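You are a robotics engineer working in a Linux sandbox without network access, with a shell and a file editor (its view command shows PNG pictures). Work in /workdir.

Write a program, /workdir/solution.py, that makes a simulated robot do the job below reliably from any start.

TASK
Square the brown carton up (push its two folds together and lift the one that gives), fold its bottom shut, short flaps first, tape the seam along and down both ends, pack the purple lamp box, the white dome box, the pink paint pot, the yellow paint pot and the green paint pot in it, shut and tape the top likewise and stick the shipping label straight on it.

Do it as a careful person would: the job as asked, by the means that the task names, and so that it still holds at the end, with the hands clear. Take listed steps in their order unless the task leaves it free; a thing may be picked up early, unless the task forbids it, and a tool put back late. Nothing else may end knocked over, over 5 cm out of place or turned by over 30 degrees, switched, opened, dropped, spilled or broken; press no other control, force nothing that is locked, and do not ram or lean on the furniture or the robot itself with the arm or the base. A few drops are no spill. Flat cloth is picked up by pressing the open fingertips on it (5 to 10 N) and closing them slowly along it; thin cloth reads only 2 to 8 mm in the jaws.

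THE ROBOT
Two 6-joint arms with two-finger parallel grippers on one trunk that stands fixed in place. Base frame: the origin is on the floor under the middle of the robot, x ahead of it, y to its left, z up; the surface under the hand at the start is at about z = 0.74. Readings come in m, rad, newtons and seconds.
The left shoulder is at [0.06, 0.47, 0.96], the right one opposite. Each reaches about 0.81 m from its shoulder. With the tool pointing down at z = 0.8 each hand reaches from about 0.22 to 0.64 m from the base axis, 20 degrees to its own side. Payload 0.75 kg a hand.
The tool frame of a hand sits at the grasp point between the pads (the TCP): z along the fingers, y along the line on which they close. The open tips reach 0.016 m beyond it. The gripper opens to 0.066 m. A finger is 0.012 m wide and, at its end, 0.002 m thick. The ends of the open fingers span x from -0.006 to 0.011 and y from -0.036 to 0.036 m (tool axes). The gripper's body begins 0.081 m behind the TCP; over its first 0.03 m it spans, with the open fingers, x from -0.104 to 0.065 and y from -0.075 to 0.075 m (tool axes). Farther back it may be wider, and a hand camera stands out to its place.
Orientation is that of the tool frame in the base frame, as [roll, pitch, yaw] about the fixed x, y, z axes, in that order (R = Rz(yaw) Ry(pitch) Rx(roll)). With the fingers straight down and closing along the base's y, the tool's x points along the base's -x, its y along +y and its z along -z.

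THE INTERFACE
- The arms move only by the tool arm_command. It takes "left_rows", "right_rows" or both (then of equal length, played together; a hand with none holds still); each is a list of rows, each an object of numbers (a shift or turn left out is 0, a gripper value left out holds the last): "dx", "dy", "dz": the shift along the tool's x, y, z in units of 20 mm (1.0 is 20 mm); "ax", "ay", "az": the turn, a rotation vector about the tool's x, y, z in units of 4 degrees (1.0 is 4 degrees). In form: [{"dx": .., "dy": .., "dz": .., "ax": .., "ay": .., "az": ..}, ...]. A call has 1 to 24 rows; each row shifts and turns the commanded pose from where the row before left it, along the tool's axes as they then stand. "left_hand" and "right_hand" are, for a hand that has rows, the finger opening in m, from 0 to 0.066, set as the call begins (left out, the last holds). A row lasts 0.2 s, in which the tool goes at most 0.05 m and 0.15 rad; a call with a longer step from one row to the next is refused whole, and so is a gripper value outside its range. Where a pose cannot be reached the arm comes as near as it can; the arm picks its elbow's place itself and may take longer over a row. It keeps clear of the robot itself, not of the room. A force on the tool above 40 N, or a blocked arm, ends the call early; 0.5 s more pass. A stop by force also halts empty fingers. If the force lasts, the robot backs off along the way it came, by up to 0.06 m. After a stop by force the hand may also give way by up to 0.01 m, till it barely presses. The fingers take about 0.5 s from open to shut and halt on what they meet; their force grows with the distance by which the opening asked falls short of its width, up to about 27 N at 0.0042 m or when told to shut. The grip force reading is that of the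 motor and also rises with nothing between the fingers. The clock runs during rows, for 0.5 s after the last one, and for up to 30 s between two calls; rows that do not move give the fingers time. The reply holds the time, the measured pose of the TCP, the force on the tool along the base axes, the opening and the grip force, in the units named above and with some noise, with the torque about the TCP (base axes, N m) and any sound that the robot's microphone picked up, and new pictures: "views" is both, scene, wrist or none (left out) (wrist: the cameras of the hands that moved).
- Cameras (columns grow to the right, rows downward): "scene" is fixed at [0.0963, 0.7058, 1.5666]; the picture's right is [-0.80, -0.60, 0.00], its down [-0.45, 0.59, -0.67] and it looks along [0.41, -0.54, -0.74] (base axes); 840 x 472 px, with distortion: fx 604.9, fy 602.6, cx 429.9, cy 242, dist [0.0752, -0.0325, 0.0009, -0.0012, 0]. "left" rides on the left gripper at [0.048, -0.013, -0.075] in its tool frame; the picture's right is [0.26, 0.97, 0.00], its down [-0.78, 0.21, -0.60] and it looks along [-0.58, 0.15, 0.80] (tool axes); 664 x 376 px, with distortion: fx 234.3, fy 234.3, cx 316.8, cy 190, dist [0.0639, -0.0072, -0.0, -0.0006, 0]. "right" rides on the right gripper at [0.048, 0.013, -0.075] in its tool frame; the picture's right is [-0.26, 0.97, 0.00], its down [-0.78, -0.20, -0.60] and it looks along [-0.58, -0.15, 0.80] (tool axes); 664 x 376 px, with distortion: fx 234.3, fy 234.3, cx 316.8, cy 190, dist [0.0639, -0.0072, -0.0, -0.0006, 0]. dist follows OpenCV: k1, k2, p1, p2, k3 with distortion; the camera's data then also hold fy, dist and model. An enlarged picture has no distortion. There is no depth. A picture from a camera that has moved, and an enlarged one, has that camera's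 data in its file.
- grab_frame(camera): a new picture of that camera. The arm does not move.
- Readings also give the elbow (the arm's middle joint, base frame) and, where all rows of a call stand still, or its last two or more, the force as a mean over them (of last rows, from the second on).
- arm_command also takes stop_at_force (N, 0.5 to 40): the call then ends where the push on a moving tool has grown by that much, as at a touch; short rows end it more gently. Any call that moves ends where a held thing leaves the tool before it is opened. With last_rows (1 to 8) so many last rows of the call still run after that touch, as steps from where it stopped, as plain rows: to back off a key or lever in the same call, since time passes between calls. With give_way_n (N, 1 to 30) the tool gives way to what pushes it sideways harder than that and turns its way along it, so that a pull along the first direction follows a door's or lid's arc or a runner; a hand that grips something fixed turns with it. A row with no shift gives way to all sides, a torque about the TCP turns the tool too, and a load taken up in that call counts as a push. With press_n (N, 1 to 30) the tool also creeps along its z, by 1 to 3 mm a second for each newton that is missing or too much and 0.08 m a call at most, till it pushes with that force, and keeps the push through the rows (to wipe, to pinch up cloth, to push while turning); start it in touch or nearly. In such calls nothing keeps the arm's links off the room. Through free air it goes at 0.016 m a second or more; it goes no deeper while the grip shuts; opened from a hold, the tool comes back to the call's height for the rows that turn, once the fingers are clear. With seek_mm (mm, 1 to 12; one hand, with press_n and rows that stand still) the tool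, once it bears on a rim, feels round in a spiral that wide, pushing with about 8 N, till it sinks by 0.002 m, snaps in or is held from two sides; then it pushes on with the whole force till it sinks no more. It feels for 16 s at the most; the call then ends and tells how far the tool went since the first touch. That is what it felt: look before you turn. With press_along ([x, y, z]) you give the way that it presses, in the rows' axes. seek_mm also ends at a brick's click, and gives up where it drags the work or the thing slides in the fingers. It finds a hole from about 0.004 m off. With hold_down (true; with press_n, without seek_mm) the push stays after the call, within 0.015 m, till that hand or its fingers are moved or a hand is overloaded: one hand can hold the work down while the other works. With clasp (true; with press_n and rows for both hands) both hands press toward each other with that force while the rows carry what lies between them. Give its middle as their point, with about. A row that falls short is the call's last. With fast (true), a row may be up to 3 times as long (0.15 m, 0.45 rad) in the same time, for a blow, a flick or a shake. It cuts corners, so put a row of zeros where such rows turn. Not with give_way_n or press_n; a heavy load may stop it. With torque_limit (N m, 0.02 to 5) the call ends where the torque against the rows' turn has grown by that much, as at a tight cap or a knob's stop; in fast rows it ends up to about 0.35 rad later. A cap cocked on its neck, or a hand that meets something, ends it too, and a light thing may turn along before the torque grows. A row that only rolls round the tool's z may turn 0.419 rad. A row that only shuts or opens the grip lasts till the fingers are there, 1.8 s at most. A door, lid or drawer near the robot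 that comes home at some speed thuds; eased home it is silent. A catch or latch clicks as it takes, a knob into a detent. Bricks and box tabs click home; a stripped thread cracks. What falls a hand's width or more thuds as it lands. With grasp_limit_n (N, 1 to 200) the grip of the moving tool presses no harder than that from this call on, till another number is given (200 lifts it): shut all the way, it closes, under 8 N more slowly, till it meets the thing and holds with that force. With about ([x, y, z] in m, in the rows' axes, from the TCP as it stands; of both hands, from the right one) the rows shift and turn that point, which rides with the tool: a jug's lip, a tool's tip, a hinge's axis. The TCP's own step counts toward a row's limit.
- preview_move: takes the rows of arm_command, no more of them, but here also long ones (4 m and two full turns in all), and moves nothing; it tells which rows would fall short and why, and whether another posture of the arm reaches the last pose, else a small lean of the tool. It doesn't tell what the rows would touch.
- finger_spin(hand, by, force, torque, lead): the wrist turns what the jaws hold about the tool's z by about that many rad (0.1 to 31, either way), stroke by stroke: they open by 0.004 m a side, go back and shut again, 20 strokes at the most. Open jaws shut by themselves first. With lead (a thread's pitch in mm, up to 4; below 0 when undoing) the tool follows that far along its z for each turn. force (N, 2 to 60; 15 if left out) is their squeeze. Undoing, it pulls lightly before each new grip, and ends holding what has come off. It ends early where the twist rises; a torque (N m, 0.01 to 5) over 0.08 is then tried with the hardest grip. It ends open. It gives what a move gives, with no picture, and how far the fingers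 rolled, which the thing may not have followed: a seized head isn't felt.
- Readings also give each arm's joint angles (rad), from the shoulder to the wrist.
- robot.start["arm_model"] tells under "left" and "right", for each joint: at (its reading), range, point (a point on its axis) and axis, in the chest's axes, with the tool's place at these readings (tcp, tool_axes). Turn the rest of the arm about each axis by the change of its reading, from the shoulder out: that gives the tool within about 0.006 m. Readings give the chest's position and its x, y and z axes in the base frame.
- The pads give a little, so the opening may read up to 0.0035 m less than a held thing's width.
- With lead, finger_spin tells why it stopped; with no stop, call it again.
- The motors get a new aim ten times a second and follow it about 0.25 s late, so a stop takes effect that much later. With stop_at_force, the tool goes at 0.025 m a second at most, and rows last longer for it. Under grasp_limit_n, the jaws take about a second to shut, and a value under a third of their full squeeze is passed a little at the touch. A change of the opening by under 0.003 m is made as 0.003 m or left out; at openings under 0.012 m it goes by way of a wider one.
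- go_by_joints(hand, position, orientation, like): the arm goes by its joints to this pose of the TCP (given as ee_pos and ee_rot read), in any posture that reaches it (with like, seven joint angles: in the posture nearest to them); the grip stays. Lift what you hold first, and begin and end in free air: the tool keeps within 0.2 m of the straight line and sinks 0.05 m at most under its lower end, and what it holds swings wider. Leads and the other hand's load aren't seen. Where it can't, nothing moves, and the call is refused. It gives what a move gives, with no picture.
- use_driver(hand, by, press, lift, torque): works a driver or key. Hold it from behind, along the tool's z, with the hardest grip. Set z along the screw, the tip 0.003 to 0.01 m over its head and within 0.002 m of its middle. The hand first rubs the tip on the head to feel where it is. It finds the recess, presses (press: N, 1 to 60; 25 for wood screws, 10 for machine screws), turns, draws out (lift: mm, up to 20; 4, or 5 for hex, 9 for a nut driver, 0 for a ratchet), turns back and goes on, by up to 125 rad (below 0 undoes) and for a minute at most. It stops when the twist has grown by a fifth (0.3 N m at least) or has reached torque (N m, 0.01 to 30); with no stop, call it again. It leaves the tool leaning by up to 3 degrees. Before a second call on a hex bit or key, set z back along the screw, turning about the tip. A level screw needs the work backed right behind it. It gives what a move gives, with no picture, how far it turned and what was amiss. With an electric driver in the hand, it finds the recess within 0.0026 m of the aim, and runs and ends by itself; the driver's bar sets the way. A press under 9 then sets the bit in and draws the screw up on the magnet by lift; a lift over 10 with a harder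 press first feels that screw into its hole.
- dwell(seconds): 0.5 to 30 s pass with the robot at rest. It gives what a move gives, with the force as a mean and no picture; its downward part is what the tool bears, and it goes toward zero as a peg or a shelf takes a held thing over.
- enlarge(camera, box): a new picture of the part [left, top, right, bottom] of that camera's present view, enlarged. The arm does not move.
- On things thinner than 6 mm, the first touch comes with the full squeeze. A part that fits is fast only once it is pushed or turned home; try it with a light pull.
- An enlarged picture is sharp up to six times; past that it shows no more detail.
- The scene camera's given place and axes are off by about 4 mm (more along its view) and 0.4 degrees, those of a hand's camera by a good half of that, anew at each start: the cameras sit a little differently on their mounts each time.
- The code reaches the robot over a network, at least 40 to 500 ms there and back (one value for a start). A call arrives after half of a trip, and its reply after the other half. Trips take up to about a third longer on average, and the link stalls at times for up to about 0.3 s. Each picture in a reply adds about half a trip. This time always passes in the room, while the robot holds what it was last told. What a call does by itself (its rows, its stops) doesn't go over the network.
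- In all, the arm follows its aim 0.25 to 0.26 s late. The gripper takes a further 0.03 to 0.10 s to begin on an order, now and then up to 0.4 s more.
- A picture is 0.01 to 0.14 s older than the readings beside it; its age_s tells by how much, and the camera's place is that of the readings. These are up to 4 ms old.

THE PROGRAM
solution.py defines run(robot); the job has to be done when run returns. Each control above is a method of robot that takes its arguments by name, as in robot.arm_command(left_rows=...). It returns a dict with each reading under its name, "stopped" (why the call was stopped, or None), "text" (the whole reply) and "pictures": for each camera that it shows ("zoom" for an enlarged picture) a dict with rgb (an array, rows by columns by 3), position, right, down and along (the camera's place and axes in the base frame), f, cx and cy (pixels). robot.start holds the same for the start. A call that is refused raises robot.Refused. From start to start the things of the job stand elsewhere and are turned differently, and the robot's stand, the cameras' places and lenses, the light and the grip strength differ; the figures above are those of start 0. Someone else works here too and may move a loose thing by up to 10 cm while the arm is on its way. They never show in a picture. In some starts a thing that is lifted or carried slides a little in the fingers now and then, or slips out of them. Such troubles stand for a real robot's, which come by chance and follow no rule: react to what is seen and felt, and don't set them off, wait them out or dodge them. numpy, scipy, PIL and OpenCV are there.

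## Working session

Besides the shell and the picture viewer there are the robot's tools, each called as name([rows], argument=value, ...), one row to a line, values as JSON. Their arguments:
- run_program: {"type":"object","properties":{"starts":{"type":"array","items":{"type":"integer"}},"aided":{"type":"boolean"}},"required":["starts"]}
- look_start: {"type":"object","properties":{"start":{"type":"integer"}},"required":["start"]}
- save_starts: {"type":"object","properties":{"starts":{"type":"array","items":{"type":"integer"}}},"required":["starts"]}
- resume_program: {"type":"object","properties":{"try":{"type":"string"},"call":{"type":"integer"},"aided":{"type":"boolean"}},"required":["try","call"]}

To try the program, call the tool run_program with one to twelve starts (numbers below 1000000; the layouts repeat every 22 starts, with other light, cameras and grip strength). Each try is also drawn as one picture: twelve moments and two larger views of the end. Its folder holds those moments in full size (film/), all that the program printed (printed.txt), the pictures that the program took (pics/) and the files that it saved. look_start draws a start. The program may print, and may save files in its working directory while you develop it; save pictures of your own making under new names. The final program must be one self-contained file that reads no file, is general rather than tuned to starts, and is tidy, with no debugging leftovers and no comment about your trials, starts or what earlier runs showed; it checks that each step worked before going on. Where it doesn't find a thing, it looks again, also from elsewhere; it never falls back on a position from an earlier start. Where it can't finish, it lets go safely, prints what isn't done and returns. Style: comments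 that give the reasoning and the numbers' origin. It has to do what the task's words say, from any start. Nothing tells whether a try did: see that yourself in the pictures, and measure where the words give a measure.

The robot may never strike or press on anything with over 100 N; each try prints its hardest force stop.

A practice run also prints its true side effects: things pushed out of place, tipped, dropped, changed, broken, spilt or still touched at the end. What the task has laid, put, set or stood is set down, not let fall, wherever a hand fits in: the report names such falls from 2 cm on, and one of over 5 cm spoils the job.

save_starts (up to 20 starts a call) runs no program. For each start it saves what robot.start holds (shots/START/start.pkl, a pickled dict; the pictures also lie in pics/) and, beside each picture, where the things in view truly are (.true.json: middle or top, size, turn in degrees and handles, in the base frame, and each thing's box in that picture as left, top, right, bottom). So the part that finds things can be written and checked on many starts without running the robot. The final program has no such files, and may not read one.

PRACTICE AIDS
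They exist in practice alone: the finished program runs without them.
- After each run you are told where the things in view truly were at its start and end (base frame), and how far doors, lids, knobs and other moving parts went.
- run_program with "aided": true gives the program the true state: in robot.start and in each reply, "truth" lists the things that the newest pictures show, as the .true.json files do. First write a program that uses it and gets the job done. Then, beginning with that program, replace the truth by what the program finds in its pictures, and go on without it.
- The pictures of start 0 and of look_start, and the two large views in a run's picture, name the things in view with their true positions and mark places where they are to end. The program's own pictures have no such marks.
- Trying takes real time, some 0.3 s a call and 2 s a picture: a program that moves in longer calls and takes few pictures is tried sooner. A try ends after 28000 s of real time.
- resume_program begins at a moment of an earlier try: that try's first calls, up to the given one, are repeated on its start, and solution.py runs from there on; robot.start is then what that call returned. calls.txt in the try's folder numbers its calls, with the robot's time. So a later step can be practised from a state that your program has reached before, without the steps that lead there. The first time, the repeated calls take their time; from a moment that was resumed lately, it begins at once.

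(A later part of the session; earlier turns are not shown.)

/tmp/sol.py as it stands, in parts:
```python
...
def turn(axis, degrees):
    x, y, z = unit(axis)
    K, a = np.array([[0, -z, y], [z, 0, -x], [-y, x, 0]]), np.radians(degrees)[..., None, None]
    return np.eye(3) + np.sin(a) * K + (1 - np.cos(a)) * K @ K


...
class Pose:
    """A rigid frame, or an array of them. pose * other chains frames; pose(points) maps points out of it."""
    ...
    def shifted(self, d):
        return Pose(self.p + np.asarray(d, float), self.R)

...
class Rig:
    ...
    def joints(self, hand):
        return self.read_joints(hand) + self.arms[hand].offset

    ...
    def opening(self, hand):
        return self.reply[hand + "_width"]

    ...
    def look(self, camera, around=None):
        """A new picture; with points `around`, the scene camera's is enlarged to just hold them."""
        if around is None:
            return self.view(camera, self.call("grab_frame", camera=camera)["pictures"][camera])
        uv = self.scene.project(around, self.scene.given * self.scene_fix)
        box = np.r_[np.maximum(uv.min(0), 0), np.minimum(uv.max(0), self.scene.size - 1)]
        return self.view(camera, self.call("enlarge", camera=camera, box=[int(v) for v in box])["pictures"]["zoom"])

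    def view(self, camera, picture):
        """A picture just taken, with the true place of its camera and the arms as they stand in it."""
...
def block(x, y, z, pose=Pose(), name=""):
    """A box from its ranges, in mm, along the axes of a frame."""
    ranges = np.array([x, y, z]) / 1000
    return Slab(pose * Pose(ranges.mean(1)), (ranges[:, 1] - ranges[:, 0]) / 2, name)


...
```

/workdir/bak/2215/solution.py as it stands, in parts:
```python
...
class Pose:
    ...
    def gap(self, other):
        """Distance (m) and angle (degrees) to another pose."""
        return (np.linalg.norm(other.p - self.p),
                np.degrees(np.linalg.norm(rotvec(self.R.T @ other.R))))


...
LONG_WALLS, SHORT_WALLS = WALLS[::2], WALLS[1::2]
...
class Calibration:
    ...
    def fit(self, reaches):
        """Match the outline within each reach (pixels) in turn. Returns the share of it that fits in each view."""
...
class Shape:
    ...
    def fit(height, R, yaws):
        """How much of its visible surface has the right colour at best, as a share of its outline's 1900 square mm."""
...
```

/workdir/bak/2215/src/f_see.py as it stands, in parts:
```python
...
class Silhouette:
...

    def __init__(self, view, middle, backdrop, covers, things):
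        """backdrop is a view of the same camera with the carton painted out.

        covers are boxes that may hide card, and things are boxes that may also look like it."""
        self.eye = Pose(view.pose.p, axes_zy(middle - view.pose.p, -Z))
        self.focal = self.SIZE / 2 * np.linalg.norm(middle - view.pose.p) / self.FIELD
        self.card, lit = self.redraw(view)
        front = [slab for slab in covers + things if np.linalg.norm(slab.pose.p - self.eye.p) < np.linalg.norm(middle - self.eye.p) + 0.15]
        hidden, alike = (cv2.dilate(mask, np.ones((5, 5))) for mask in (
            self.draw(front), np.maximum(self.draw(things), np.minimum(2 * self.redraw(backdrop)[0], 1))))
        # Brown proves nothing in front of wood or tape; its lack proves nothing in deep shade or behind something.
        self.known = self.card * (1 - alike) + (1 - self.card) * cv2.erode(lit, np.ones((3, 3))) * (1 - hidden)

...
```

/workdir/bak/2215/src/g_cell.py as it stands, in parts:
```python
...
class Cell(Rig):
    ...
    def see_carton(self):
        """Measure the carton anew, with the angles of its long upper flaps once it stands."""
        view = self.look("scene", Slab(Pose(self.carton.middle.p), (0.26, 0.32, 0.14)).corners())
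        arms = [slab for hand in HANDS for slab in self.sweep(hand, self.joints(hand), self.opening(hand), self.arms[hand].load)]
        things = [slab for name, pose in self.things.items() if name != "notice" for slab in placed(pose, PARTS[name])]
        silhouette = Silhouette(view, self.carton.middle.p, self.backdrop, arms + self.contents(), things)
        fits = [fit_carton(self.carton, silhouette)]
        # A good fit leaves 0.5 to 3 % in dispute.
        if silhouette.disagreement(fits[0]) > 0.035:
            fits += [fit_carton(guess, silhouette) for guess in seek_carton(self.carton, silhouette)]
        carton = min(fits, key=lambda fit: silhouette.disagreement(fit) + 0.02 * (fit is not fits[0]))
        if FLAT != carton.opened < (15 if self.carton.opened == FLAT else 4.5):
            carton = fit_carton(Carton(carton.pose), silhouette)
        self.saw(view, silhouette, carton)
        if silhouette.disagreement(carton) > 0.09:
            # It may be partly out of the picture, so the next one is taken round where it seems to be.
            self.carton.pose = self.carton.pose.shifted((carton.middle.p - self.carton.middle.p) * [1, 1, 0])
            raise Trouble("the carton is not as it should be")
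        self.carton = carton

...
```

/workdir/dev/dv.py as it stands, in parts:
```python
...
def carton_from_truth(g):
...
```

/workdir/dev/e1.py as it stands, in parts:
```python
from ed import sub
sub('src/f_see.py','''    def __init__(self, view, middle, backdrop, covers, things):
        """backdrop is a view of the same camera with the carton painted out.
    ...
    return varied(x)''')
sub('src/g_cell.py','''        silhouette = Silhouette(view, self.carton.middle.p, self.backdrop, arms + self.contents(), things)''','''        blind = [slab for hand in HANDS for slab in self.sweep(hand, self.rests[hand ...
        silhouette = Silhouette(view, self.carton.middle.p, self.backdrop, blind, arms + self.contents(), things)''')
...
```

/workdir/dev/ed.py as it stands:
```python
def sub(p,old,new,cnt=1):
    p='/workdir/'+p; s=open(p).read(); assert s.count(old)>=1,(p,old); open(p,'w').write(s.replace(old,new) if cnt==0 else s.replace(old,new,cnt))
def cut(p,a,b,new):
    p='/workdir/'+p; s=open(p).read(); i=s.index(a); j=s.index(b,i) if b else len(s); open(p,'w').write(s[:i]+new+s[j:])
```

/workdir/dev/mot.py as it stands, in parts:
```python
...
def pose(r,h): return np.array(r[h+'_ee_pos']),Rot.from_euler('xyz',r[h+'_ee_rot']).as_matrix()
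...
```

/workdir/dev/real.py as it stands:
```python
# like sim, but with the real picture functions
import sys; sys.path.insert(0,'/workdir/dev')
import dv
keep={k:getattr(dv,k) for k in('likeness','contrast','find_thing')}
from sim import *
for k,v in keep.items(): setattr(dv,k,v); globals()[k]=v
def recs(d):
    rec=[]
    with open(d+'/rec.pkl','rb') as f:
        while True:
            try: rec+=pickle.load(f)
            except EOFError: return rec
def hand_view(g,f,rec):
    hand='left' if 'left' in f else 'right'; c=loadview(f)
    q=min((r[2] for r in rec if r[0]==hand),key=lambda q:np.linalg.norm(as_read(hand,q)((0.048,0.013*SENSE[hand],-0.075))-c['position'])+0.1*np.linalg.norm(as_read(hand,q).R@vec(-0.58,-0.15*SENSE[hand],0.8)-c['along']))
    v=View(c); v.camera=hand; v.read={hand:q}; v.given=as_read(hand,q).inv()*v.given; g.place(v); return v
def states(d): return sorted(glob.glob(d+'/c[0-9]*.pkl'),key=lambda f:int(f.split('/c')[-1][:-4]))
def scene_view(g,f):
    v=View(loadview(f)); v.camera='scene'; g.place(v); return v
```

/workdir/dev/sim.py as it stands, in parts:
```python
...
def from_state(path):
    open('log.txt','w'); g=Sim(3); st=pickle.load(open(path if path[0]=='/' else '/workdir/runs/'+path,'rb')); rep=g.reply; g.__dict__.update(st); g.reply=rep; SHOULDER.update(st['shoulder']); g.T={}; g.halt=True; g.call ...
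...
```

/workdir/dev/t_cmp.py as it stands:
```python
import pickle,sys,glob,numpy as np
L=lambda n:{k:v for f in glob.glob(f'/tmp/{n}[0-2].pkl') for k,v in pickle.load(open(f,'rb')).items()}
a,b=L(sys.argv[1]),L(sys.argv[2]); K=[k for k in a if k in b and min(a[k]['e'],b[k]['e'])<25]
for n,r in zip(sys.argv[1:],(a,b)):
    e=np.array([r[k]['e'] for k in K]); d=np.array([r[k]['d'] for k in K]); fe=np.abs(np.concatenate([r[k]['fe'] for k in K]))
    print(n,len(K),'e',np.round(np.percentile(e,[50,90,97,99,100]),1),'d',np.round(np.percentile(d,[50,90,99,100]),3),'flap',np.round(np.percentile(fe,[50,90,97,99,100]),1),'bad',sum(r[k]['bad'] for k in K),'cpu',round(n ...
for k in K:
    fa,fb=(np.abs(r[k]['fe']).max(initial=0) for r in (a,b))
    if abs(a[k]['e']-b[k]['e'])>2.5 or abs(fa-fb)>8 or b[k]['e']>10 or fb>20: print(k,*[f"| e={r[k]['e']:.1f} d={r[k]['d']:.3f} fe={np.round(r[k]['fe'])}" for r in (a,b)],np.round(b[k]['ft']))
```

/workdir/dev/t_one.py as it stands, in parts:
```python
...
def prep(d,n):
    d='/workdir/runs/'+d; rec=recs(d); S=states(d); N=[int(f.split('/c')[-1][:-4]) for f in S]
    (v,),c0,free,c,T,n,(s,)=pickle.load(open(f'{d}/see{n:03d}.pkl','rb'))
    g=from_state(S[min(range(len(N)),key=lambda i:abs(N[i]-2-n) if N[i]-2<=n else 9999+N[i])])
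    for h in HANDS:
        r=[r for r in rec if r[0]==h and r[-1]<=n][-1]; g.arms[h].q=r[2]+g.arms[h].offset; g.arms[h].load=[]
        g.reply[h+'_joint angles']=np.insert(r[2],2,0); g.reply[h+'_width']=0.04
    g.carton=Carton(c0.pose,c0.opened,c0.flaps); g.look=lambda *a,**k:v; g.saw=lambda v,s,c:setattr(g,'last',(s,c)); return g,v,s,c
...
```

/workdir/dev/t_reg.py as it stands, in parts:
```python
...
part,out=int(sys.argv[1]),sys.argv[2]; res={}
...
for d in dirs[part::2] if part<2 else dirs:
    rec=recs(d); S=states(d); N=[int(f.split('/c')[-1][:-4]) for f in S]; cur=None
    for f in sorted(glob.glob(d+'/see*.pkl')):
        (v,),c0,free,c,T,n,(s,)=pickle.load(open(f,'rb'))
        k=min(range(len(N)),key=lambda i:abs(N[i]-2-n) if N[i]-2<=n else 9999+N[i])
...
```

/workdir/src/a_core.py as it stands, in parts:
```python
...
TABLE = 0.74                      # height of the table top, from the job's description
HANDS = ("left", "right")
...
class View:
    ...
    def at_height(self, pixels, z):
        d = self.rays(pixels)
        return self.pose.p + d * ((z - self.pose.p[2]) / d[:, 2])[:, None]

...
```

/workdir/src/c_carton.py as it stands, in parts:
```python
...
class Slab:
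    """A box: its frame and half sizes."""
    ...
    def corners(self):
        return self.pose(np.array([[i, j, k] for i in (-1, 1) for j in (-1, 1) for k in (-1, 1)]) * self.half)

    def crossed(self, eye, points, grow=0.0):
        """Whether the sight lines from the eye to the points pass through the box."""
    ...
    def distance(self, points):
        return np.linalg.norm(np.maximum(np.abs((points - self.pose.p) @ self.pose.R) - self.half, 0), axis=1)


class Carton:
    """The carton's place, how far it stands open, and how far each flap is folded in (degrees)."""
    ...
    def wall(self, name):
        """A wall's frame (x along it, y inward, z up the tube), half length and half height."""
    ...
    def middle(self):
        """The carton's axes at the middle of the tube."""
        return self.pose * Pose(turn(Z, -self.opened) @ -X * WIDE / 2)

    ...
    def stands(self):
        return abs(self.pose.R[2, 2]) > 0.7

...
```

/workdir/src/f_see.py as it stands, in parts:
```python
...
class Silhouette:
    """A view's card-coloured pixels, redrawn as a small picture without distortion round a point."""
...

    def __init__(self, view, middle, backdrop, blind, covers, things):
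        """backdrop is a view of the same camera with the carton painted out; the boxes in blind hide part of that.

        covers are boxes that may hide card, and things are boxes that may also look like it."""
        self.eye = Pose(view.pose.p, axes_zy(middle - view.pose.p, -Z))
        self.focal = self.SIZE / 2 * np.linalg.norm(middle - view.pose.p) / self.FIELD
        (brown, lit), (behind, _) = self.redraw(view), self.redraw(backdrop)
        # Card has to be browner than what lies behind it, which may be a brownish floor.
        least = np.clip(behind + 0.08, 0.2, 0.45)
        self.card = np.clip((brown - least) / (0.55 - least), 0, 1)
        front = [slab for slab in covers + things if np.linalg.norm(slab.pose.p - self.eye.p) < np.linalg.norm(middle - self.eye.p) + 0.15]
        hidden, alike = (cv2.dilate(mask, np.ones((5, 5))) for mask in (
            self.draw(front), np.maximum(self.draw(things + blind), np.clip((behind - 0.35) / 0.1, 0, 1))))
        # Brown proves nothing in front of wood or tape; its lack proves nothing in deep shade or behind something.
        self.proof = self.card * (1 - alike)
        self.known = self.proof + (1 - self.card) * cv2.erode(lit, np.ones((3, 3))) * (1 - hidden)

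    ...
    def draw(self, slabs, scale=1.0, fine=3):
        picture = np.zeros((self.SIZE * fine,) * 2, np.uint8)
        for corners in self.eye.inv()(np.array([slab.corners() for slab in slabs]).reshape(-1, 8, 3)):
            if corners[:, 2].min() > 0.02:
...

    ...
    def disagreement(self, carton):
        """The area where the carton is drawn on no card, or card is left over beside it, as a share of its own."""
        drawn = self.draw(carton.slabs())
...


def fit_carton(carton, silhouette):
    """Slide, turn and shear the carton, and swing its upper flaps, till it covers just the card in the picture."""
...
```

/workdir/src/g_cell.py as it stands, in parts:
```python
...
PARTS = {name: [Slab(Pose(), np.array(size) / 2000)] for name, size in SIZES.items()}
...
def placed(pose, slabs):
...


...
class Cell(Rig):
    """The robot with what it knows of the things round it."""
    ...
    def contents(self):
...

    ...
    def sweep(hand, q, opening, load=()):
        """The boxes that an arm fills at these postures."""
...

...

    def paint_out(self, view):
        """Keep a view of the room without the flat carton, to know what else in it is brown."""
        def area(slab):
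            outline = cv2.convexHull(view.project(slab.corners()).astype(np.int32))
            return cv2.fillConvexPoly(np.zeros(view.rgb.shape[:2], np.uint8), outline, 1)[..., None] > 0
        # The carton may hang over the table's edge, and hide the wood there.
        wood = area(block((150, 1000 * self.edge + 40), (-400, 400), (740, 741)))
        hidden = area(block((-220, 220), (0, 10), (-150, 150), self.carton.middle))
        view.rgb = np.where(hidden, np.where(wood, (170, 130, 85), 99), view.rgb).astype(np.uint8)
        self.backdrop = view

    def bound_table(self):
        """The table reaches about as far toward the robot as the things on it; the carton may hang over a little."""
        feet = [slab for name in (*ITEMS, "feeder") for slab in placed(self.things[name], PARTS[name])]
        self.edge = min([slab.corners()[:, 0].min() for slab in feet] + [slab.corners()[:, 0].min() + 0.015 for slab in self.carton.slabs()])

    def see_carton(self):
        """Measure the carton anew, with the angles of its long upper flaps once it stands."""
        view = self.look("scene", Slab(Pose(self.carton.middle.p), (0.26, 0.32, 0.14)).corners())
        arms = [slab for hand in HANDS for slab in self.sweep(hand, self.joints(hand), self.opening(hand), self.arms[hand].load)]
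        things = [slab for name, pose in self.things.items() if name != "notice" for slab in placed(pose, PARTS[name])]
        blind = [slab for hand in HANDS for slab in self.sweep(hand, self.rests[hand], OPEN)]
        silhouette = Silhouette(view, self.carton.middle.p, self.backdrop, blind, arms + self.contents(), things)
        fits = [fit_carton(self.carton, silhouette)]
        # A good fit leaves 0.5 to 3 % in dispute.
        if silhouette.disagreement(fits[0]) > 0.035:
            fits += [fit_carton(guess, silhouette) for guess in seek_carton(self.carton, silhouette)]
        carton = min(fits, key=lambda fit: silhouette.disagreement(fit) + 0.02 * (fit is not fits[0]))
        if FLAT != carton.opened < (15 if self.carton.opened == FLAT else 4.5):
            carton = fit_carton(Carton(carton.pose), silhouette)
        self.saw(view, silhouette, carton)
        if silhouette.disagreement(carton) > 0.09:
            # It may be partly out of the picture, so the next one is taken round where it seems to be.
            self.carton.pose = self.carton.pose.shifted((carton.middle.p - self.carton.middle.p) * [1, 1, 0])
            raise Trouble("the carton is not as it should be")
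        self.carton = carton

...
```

View /workdir/v/m1.png

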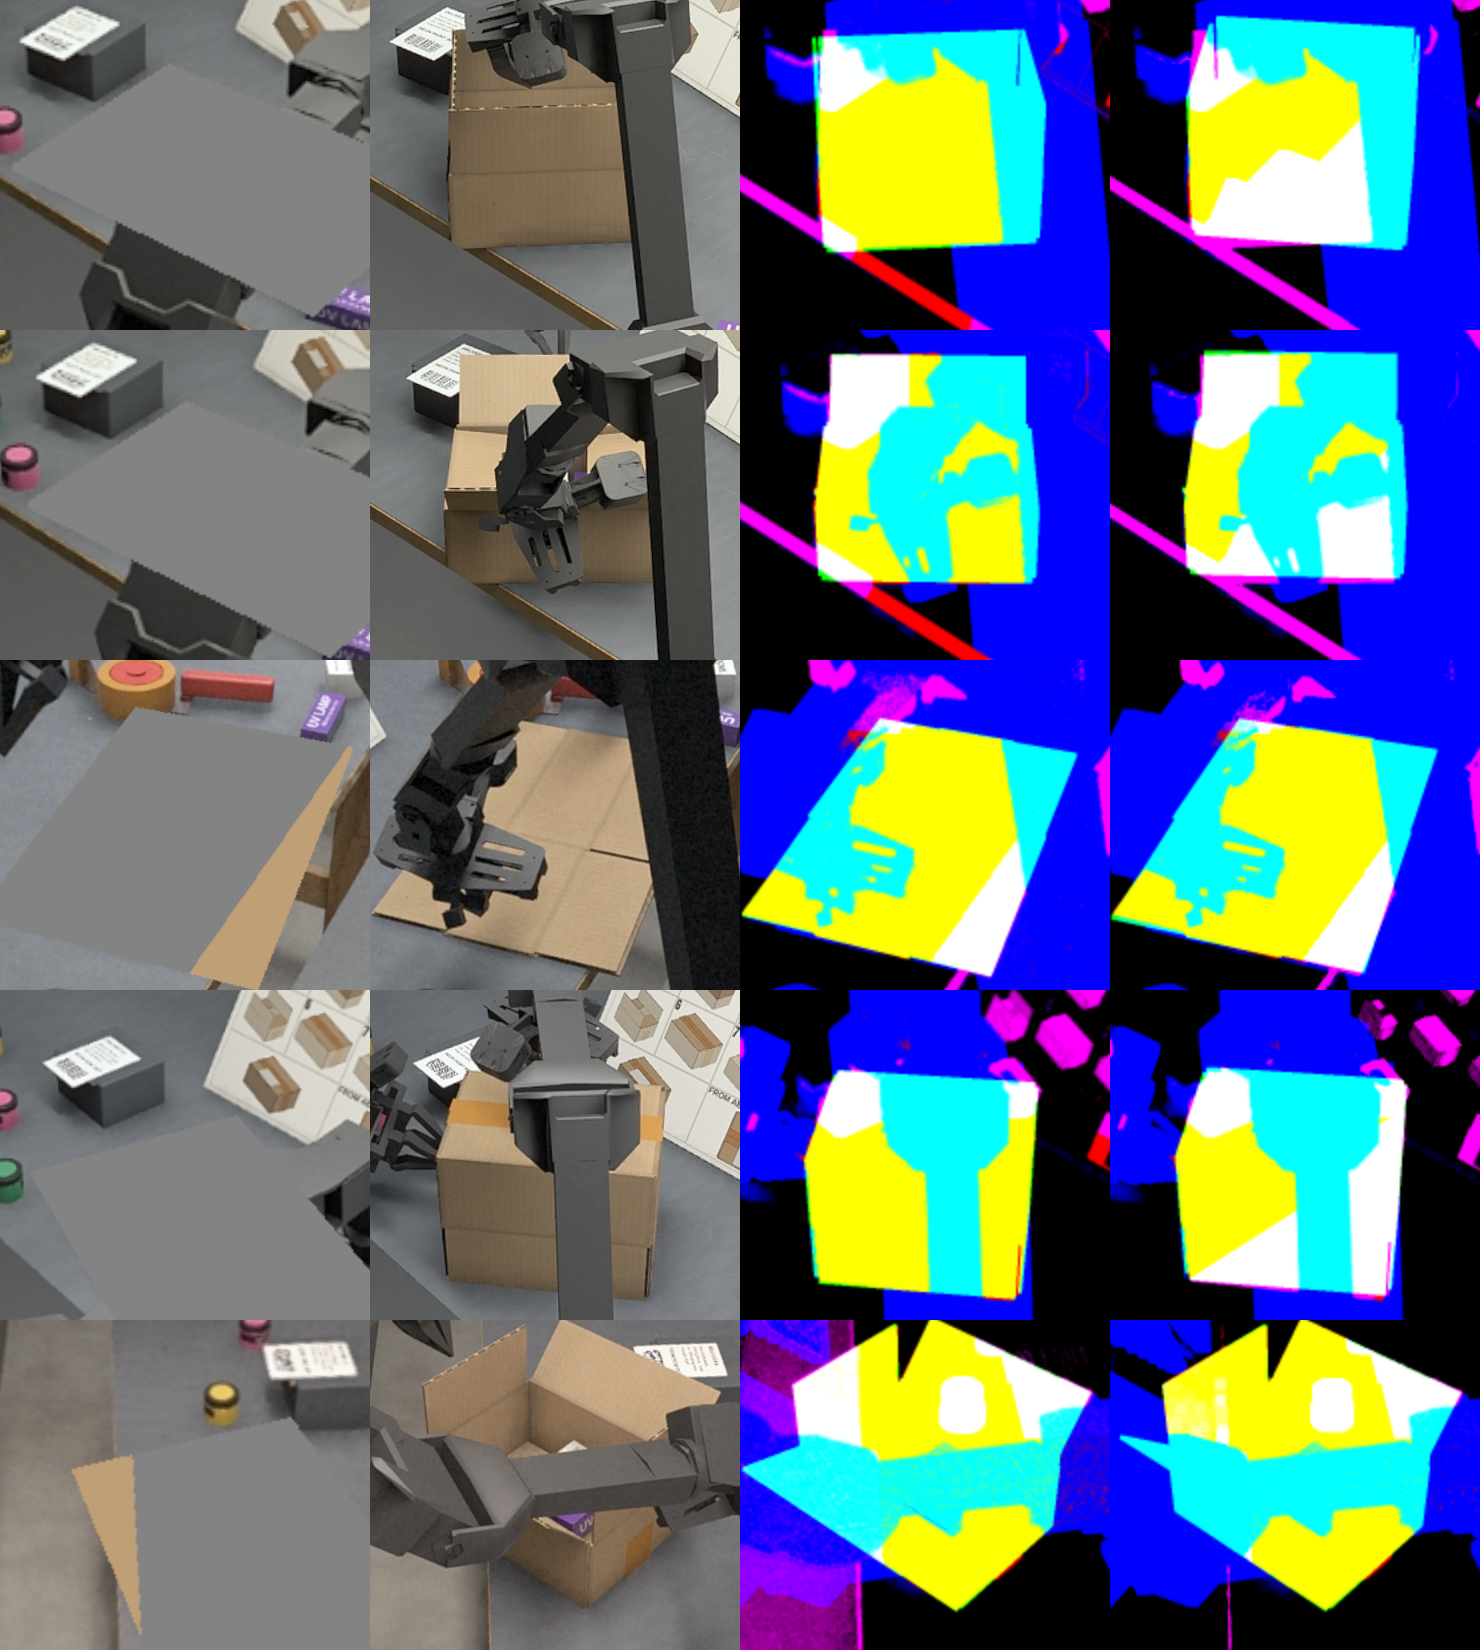

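```bash
cd /workdir/dev; grep -n "def at_height" -B12 -A6 ../src/a_core.py; cat > e2.py <<'E'
from ed import sub
sub('src/f_see.py','''    def __init__(self, view, middle, backdrop, blind, covers, things):
        """backdrop is a view of the same camera with the carton painted out; the boxes in blind hide part of that.
''','''    def __init__(self, view, middle, backdrop, covers, things):
        """backdrop is a view of the same camera with the carton painted out.
''')
sub('src/f_see.py','self.draw(things + blind)','self.draw(things)')
sub('src/g_cell.py','''        blind = [slab for hand in HANDS for slab in self.sweep(hand, self.rests[hand], OPEN)]
        silhouette = Silhouette(view, self.carton.middle.p, self.backdrop, blind, arms + self.contents(), things)''','''        silhouette = Silhouette(view, self.carton.middle.p, self.backdrop, arms + self.contents(), things)''')
s=open('/workdir/src/g_cell.py').read(); a=s.index('    def paint_out'); b=s.index('    def bound_table')
sub('src/g_cell.py',s[a:b],'''    def paint_out(self, view):
        """Keep a view of the room without the flat carton and the resting arms, to know what else in it is brown."""
        size = view.rgb.shape[:2]
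        spots = view.at_height(np.argwhere(np.ones(size))[:, ::-1], TABLE)
        covers = [slab for hand in HANDS for slab in self.sweep(hand, self.rests[hand], OPEN)]
        covers.append(block((-220, 220), (0, 10), (-150, 150), self.carton.middle))
        hidden = np.any([slab.crossed(view.pose.p, spots) for slab in covers], axis=0).reshape(*size, 1)
        # What they hide is the table's grey top, or else, from its wooden edge on, may well be wood.
        wood = spots[:, 0].reshape(*size, 1) < self.edge + 0.04
        view.rgb = np.where(hidden, np.where(wood, (170, 130, 85), 99), view.rgb).astype(np.uint8)
        self.backdrop = view

''')
sub('dev/t_reg.py','''cur=None
''','''cur=None
    g=from_state(S[0]); g.carton=pickle.load(open(sorted(glob.glob(d+'/see*.pkl'))[0],'rb'))[1]; t0=time.time(); g.paint_out(g.backdrop); B=g.backdrop
''')
sub('dev/t_reg.py','cur=k','cur=k; g.backdrop=B')
sub('dev/t_one.py','''    for h in HANDS:
        r=''','''    g.carton=pickle.load(open(sorted(glob.glob(d+'/see*.pkl'))[0],'rb'))[1]; t0=time.time(); g.paint_out(g.backdrop); print(time.time()-t0)
    for h in HANDS:
        r=''')
E
PYTHONPATH=. python e2.py; python t_one.py 099_start44/297 099_start44/502 102_start60/47 100_start49/272 102_start60/93
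```

```text
248-        g = 1 + r2 * (k1 + r2 * (k2 + r2 * k3))
249-        uv = np.c_[x * g + 2 * p1 * x * y + p2 * (r2 + 2 * x * x),
250-                   y * g + p1 * (r2 + 2 * y * y) + 2 * p2 * x * y] * self.focal + self.centre
251-        uv[v[:, 2] < 0.005] = -1000
252-        return uv
253-
254-    def rays(self, pixels):
255-        K = np.array([[self.focal[0], 0, self.centre[0]], [0, self.focal[1], self.centre[1]], [0, 0, 1]])
256-        flat = cv2.undistortPoints(np.asarray(pixels, float).reshape(-1, 1, 2), K, self.dist).reshape(-1, 2)
257-        d = np.c_[flat, np.ones(len(flat))] @ self.pose.R.T
258-        return d / np.linalg.norm(d, axis=1, keepdims=True)
259-
260:    def at_height(self, pixels, z):
261-        d = self.rays(pixels)
262-        return self.pose.p + d * ((z - self.pose.p[2]) / d[:, 2])[:, None]
263-
264-    def inside(self, uv, border=0):
265-        return ((uv >= border) & (uv <= self.size - 1 - border)).all(-1)
266-
3.190026044845581
3.0998175144195557
3.1498117446899414
3.005817413330078
3.013519048690796
```

View /workdir/v/m1.png

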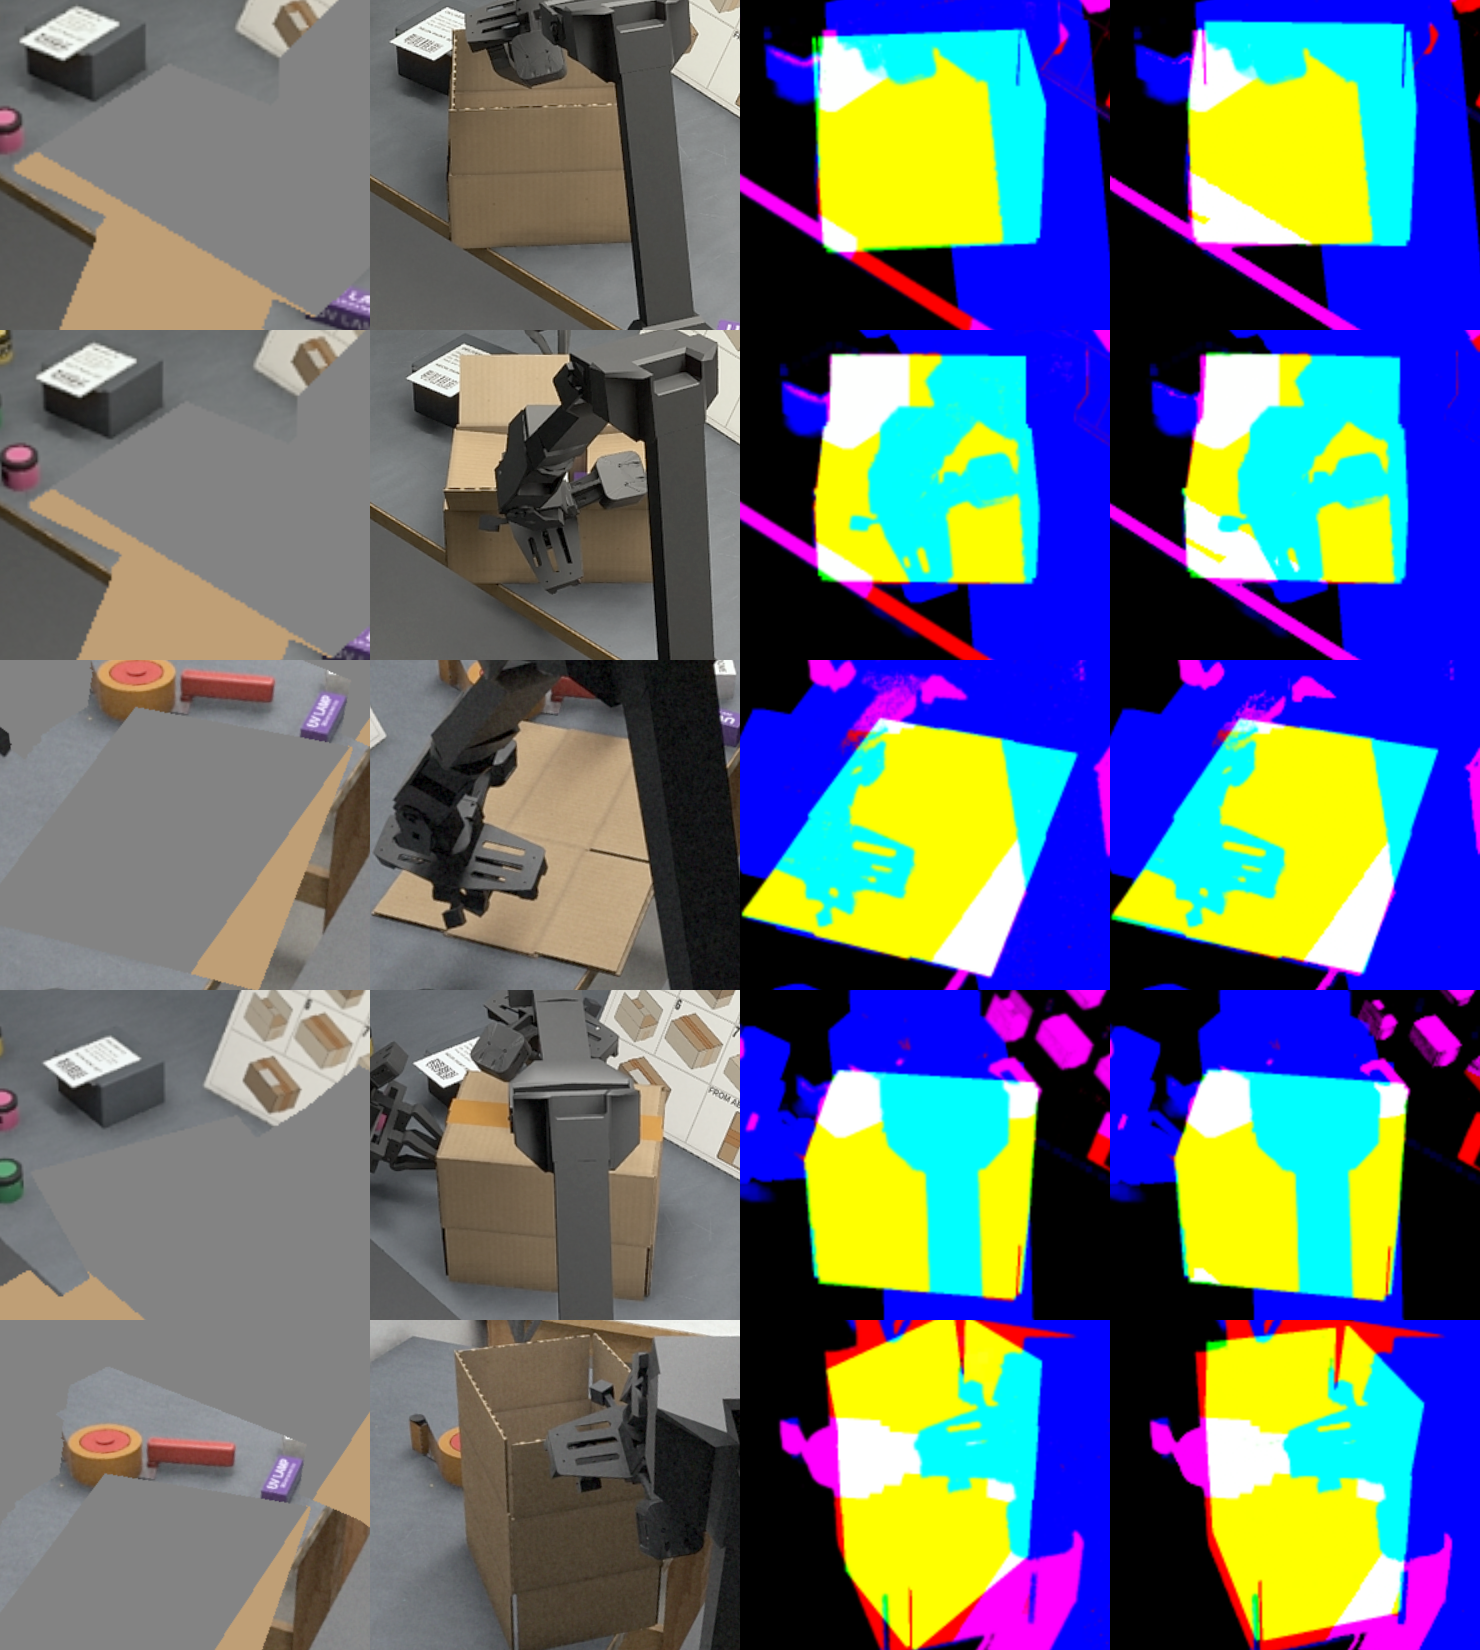

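```bash
cd /workdir/dev; grep -n "confirm_carton\|see_carton" ../src/*.py; cat > e3.py <<'E'
from ed import sub
sub('src/g_cell.py','''        # What they hide is the table's grey top, or else, from its wooden edge on, may well be wood.
        wood = spots[:, 0].reshape(*size, 1) < self.edge + 0.04
        view.rgb = np.where(hidden, np.where(wood, (170, 130, 85), 99), view.rgb).astype(np.uint8)''','''        # What they hide is grey on the clear part of the table's top; anywhere else it may well be wood.
        top = block((1000 * self.edge + 40, 640), (-600, 600), (730, 750)).distance(spots).reshape(*size, 1) == 0
        view.rgb = np.where(hidden, np.where(top, 99, (170, 130, 85)), view.rgb).astype(np.uint8)''')
s=open('/workdir/src/g_cell.py').read(); a=s.index('    def see_carton'); b=s.index('        fits = [fit_carton')
sub('src/g_cell.py',s[a:b],'''    def silhouette(self):
        view = self.look("scene", Slab(Pose(self.carton.middle.p), (0.26, 0.32, 0.14)).corners())
        arms = [slab for hand in HANDS for slab in self.sweep(hand, self.joints(hand), self.opening(hand), self.arms[hand].load)]
        things = [slab for name, pose in self.things.items() if name != "notice" for slab in placed(pose, PARTS[name])]
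        self.last_view = view
        return Silhouette(view, self.carton.middle.p, self.backdrop, arms + self.contents(), things)

    def see_carton(self):
        """Measure the carton anew, with the angles of its long upper flaps once it stands."""
        silhouette = self.silhouette()
''')
sub('src/g_cell.py','self.saw(view, silhouette, carton)','self.saw(self.last_view, silhouette, carton)')
E
PYTHONPATH=. python e3.py; grep -n "self.saw\|self.note\|self.save\|self.held\|last_view" build.py; sed -n 1,40p build.py | cut -c1-200
cat > t_reg.py <<'E'
# refits every stored carton picture with the present source: python t_reg.py part out
from real import *
part,out=int(sys.argv[1]),sys.argv[2]; res={}; conf={}; rng=np.random.default_rng(part)
dirs=[d for d in sorted(glob.glob('/workdir/runs/099_*')+glob.glob('/workdir/runs/100_*')+glob.glob('/workdir/runs/102_*')) if glob.glob(d+'/see*.pkl')]
if len(sys.argv)>3: dirs=[d for d in dirs if any(a in d for a in sys.argv[3:])]
class G: pass
for d in dirs[part::2] if part<2 else dirs:
    rec=recs(d); S=states(d); N=[int(f.split('/c')[-1][:-4]) for f in S]; cur=None
    g=from_state(S[0]); g.carton=pickle.load(open(sorted(glob.glob(d+'/see*.pkl'))[0],'rb'))[1]; t0=time.time(); g.paint_out(g.backdrop); B=g.backdrop
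    for f in sorted(glob.glob(d+'/see*.pkl')):
        (v,),c0,free,c,T,n,(s,)=pickle.load(open(f,'rb'))
        k=min(range(len(N)),key=lambda i:abs(N[i]-2-n) if N[i]-2<=n else 9999+N[i])
        if k!=cur: g=from_state(S[k]); cur=k; g.backdrop=B
        for h in HANDS:
            r=[r for r in rec if r[0]==h and r[-1]<=n][-1]; g.arms[h].q=r[2]+g.arms[h].offset; g.arms[h].load=[]
            g.reply[h+'_joint angles']=np.insert(r[2],2,0); g.reply[h+'_width']=0.04
        g.carton=Carton(c0.pose,c0.opened,c0.flaps); g.look=lambda *a,**k:v; g.saw=lambda v,s,c:setattr(g,'last',(s,c)); t0=time.process_time()
        try: o=G(); o.T=T; o.carton=c0; t=carton_from_truth(o)
        except Exception: continue
        pts=lambda c:np.array([c.wall(w)[0]((x*c.wall(w)[1],0,0)) for w in LONG_WALLS for x in (-1,1)])
        err=lambda c:np.linalg.norm((pts(c)-pts(t)-g.bias)[:,:2],axis=1).max()*1000
        if max(np.abs(g.arms[h].q-g.rests[h]).max() for h in HANDS)>0.25:
            s2=g.silhouette(); out_=[]
            for shift in (0,rng.choice([0.015,0.025,0.05])):
                e=Carton(c0.pose.shifted(turn(Z,rng.uniform(0,360))@X*shift),c0.opened,c0.flaps); fit=fit_carton(e,s2)
                out_.append((shift*1000,s2.disagreement(e),s2.disagreement(fit),e.middle.gap(fit.middle)[0]*1000,e.middle.gap(fit.middle)[1],err(e)))
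            conf[d[-11:],n]=out_; continue
        try: Cell.see_carton(g); bad=0
        except Trouble: bad=1
        s2,c2=g.last; fl=[(w,c2.end_up) for w in LONG_WALLS] if c2.stands else []
        res[d[-11:],n]=dict(d=s2.disagreement(c2),bad=bad,e=err(c2),fe=[c2.flaps[x]-t.flaps[x] for x in fl],ft=[t.flaps[x] for x in fl],mid=c2.middle.p,cpu=time.process_time()-t0)
pickle.dump(res,open(f'/tmp/{out}{part}.pkl','wb')); pickle.dump(conf,open(f'/tmp/conf{part}.pkl','wb'))
E
time (python t_reg.py 0 new 2>/dev/null & python t_reg.py 1 new 2>/dev/null; wait); python t_cmp.py old new | cut -c1-200 | grep -v "102_start80" | head -60
```

```text
../src/g_cell.py:208:    def see_carton(self):
../src/g_cell.py:228:    def confirm_carton(self):
../src/g_cell.py:231:        self.see_carton()
../src/g_cell.py:272:        self.see_carton()
../src/i_square.py:84:        self.confirm_carton()
../src/i_square.py:91:        self.see_carton()
../src/i_square.py:98:        self.see_carton()
../src/i_square.py:181:        self.confirm_carton()
../src/i_square.py:229:        self.see_carton()
../src/j_turn.py:27:            self.confirm_carton()
../src/j_turn.py:123:        self.confirm_carton()
../src/k_flaps.py:45:        self.confirm_carton()
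../src/l_tape.py:268:        self.see_carton()
# src/*.py -> one tidy file, without the development calls
import ast,glob,re,sys
src=open('/workdir/src/0_head.txt').read()+''.join(open(f).read() for f in sorted(glob.glob('/workdir/src/*.py')))
DEV={'note','save','saw','saw_thing','saw_round','saw_packed','held','trouble'}
def dev(e):
    if isinstance(e,ast.IfExp): return dev(e.body)
    if not isinstance(e,ast.Call): return False
    f=e.func
    return (isinstance(f,ast.Name) and f.id in('log','roll')) or (isinstance(f,ast.Attribute) and f.attr in DEV and getattr(f.value,'id','')=='self')
drop=set()
for n in ast.walk(ast.parse(src)):
    if isinstance(n,ast.Expr) and dev(n.value): drop|=set(range(n.lineno,n.end_lineno+1))
out=''.join(l for i,l in enumerate(src.splitlines(True),1) if i not in drop)
out=out.replace('        self.blank()\n\n    def blank(self):\n','').replace('            self.views = views\n','')
ast.parse(out); open(sys.argv[1] if sys.argv[1:] else '/workdir/solution.py','w').write(out); print(out.count('\n'),'lines')
old 486 e [ 3.   5.9  7.5 11.4 66.4] d [0.009 0.02  0.034 0.049] flap [ 0.5  6.  10.2 10.8 16.8] bad 0 cpu 0.64
new 486 e [ 2.8  5.4  8.  12.4 15.7] d [0.009 0.023 0.033 0.038] flap [ 0.9  5.8 11.9 34.6 35.7] bad 0 cpu 0.58
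('099_start44', 277) | e=11.7 d=0.019 fe=[] | e=12.3 d=0.023 fe=[] []
('099_start44', 291) | e=7.2 d=0.011 fe=[-5. -0.] | e=9.7 d=0.006 fe=[-4. -0.] [1. 0.]
('099_start44', 307) | e=7.6 d=0.016 fe=[-0. -4.] | e=10.4 d=0.010 fe=[-1. -4.] [-42. -41.]
('099_start44', 353) | e=5.7 d=0.018 fe=[ 1. -4.] | e=12.7 d=0.011 fe=[-1. -6.] [-42. -41.]
('099_start44', 400) | e=5.2 d=0.020 fe=[ 8. -4.] | e=11.4 d=0.011 fe=[ 6. -7.] [-41. -41.]
('099_start44', 426) | e=5.6 d=0.021 fe=[ 8. -6.] | e=10.8 d=0.012 fe=[ 5. -5.] [-41. -41.]
('099_start44', 475) | e=13.1 d=0.010 fe=[-6. -4.] | e=15.6 d=0.014 fe=[-9. -3.] [-41. -41.]
('099_start44', 490) | e=15.0 d=0.009 fe=[-10.  -4.] | e=15.7 d=0.015 fe=[-9. -4.] [-41. -41.]
('099_start44', 510) | e=13.6 d=0.006 fe=[4. 0.] | e=14.3 d=0.003 fe=[5. 0.] [54. 53.]
('100_start50', 82) | e=3.2 d=0.005 fe=[] | e=0.7 d=0.001 fe=[] []
('100_start50', 83) | e=4.4 d=0.010 fe=[] | e=1.1 d=0.001 fe=[] []
('100_start50', 208) | e=5.4 d=0.009 fe=[-4.  5.] | e=2.8 d=0.006 fe=[-3.  5.] [90. 80.]
('100_start50', 269) | e=5.7 d=0.008 fe=[ 1. -0.] | e=2.9 d=0.004 fe=[ 1. -1.] [-44. -41.]
('100_start50', 272) | e=5.7 d=0.007 fe=[-0.  1.] | e=2.7 d=0.005 fe=[-0. -0.] [-43. -41.]
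('100_start50', 298) | e=5.8 d=0.008 fe=[-0.  0.] | e=2.5 d=0.005 fe=[-0. -0.] [-43. -41.]
('100_start50', 318) | e=5.5 d=0.008 fe=[0. 0.] | e=2.6 d=0.006 fe=[-0. -1.] [-43. -41.]
('100_start50', 346) | e=5.7 d=0.009 fe=[ 0. -0.] | e=2.6 d=0.006 fe=[-0. -0.] [-43. -41.]
('100_start50', 371) | e=5.3 d=0.010 fe=[-0. -0.] | e=2.1 d=0.007 fe=[-0. -0.] [-43. -41.]
('100_start50', 395) | e=5.5 d=0.013 fe=[0. 0.] | e=1.9 d=0.007 fe=[-0. -1.] [-43. -41.]
('100_start50', 419) | e=5.4 d=0.011 fe=[0. 0.] | e=2.2 d=0.007 fe=[-0. -0.] [-43. -41.]
('100_start50', 427) | e=5.4 d=0.010 fe=[0. 0.] | e=2.3 d=0.007 fe=[-0. -0.] [-43. -41.]
('100_start50', 461) | e=5.1 d=0.008 fe=[-1.  0.] | e=1.4 d=0.015 fe=[ 0. -1.] [53. 53.]
('100_start50', 532) | e=5.6 d=0.009 fe=[ 1. -7.] | e=1.7 d=0.015 fe=[ 2. -6.] [80. 90.]
('100_start50', 599) | e=5.5 d=0.013 fe=[ 0. -0.] | e=2.9 d=0.009 fe=[ 0. -0.] [90. 90.]
('100_start55', 301) | e=3.6 d=0.013 fe=[3. 0.] | e=3.2 d=0.013 fe=[ 3. 12.] [-42. -54.]
('100_start55', 327) | e=3.3 d=0.018 fe=[ 2. -0.] | e=3.1 d=0.016 fe=[ 2. 12.] [-42. -55.]
('100_start55', 356) | e=3.3 d=0.016 fe=[2. 1.] | e=3.0 d=0.015 fe=[ 2. 13.] [-42. -56.]
('100_start55', 377) | e=2.4 d=0.016 fe=[2. 0.] | e=2.5 d=0.016 fe=[ 2. 13.] [-42. -56.]
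('100_start55', 403) | e=1.9 d=0.018 fe=[3. 1.] | e=2.1 d=0.017 fe=[ 2. 14.] [-42. -56.]
('100_start55', 428) | e=1.9 d=0.020 fe=[3. 0.] | e=2.1 d=0.017 fe=[ 2. 13.] [-42. -56.]
('100_start55', 452) | e=1.8 d=0.018 fe=[2. 1.] | e=1.9 d=0.017 fe=[ 2. 13.] [-42. -56.]
('100_start55', 477) | e=1.5 d=0.018 fe=[2. 1.] | e=1.9 d=0.018 fe=[ 1. 14.] [-42. -56.]
('100_start55', 501) | e=1.7 d=0.018 fe=[2. 1.] | e=1.9 d=0.018 fe=[ 2. 14.] [-42. -56.]
('100_start55', 520) | e=1.7 d=0.017 fe=[2. 1.] | e=2.1 d=0.018 fe=[ 2. 13.] [-42. -56.]
('100_start55', 523) | e=1.9 d=0.020 fe=[3. 1.] | e=1.9 d=0.017 fe=[ 2. 13.] [-42. -56.]
('100_start55', 539) | e=2.1 d=0.013 fe=[-1.  1.] | e=3.1 d=0.007 fe=[-0. 13.] [-42. -56.]
('100_start58', 90) | e=4.1 d=0.006 fe=[] | e=1.3 d=0.001 fe=[] []
('100_start58', 91) | e=4.3 d=0.007 fe=[] | e=1.2 d=0.001 fe=[] []
('100_start58', 139) | e=4.5 d=0.010 fe=[-10.  -1.] | e=1.8 d=0.008 fe=[-3.  0.] [54. 53.]
('100_start58', 291) | e=2.0 d=0.013 fe=[  1. -10.] | e=1.8 d=0.012 fe=[ 2. -1.] [-43. -40.]
('100_start58', 317) | e=1.7 d=0.018 fe=[  1. -10.] | e=1.8 d=0.016 fe=[ 2. -1.] [-43. -40.]
('100_start58', 346) | e=1.7 d=0.020 fe=[  0. -11.] | e=1.7 d=0.017 fe=[ 2. -1.] [-43. -40.]
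('100_start58', 369) | e=1.8 d=0.021 fe=[  1. -11.] | e=1.8 d=0.018 fe=[ 2. -1.] [-43. -40.]
('100_start58', 396) | e=1.8 d=0.020 fe=[  1. -12.] | e=1.7 d=0.016 fe=[ 2. -2.] [-43. -40.]
('100_start58', 418) | e=1.8 d=0.021 fe=[  0. -12.] | e=1.5 d=0.016 fe=[ 2. -1.] [-43. -40.]
('100_start58', 426) | e=1.8 d=0.022 fe=[  1. -12.] | e=1.7 d=0.017 fe=[ 2. -1.] [-43. -40.]
('100_start58', 443) | e=2.1 d=0.017 fe=[ -2. -12.] | e=1.7 d=0.009 fe=[ 1. -1.] [-43. -40.]
('100_start43', 606) | e=4.9 d=0.008 fe=[0. 0.] | e=2.1 d=0.009 fe=[0. 0.] [90. 90.]
('100_start49', 213) | e=9.5 d=0.005 fe=[  0. -10.] | e=13.7 d=0.004 fe=[  0. -11.] [80. 90.]
('100_start49', 236) | e=6.3 d=0.006 fe=[-0. -0.] | e=10.4 d=0.006 fe=[-0. -0.] [90. 90.]
('100_start52', 26) | e=5.9 d=0.023 fe=[] | e=2.7 d=0.001 fe=[] []
('100_start52', 150) | e=11.4 d=0.049 fe=[ 1. -3.] | e=2.3 d=0.010 fe=[ 0. -1.] [54. 54.]
('100_start52', 349) | e=66.4 d=0.034 fe=[-1.  3.] | e=5.5 d=0.013 fe=[ 0. -1.] [54. 53.]
('100_start54', 510) | e=3.0 d=0.004 fe=[ -1. -10.] | e=3.0 d=0.010 fe=[-0.  0.] [80 80]
('100_start54', 585) | e=3.4 d=0.004 fe=[ -1. -10.] | e=3.4 d=0.009 fe=[0. 0.] [80 80]
('100_start54', 657) | e=3.1 d=0.003 fe=[ -1. -10.] | e=3.1 d=0.009 fe=[0. 0.] [80 80]
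('100_start54', 719) | e=2.8 d=0.003 fe=[ -1. -10.] | e=2.9 d=0.009 fe=[0. 0.] [80 80]
('100_start54', 787) | e=2.3 d=0.003 fe=[ -2. -10.] | e=2.5 d=0.009 fe=[-0.  0.] [80 80]
real	7m25.329s
user	13m50.888s
sys	0m9.124s
```

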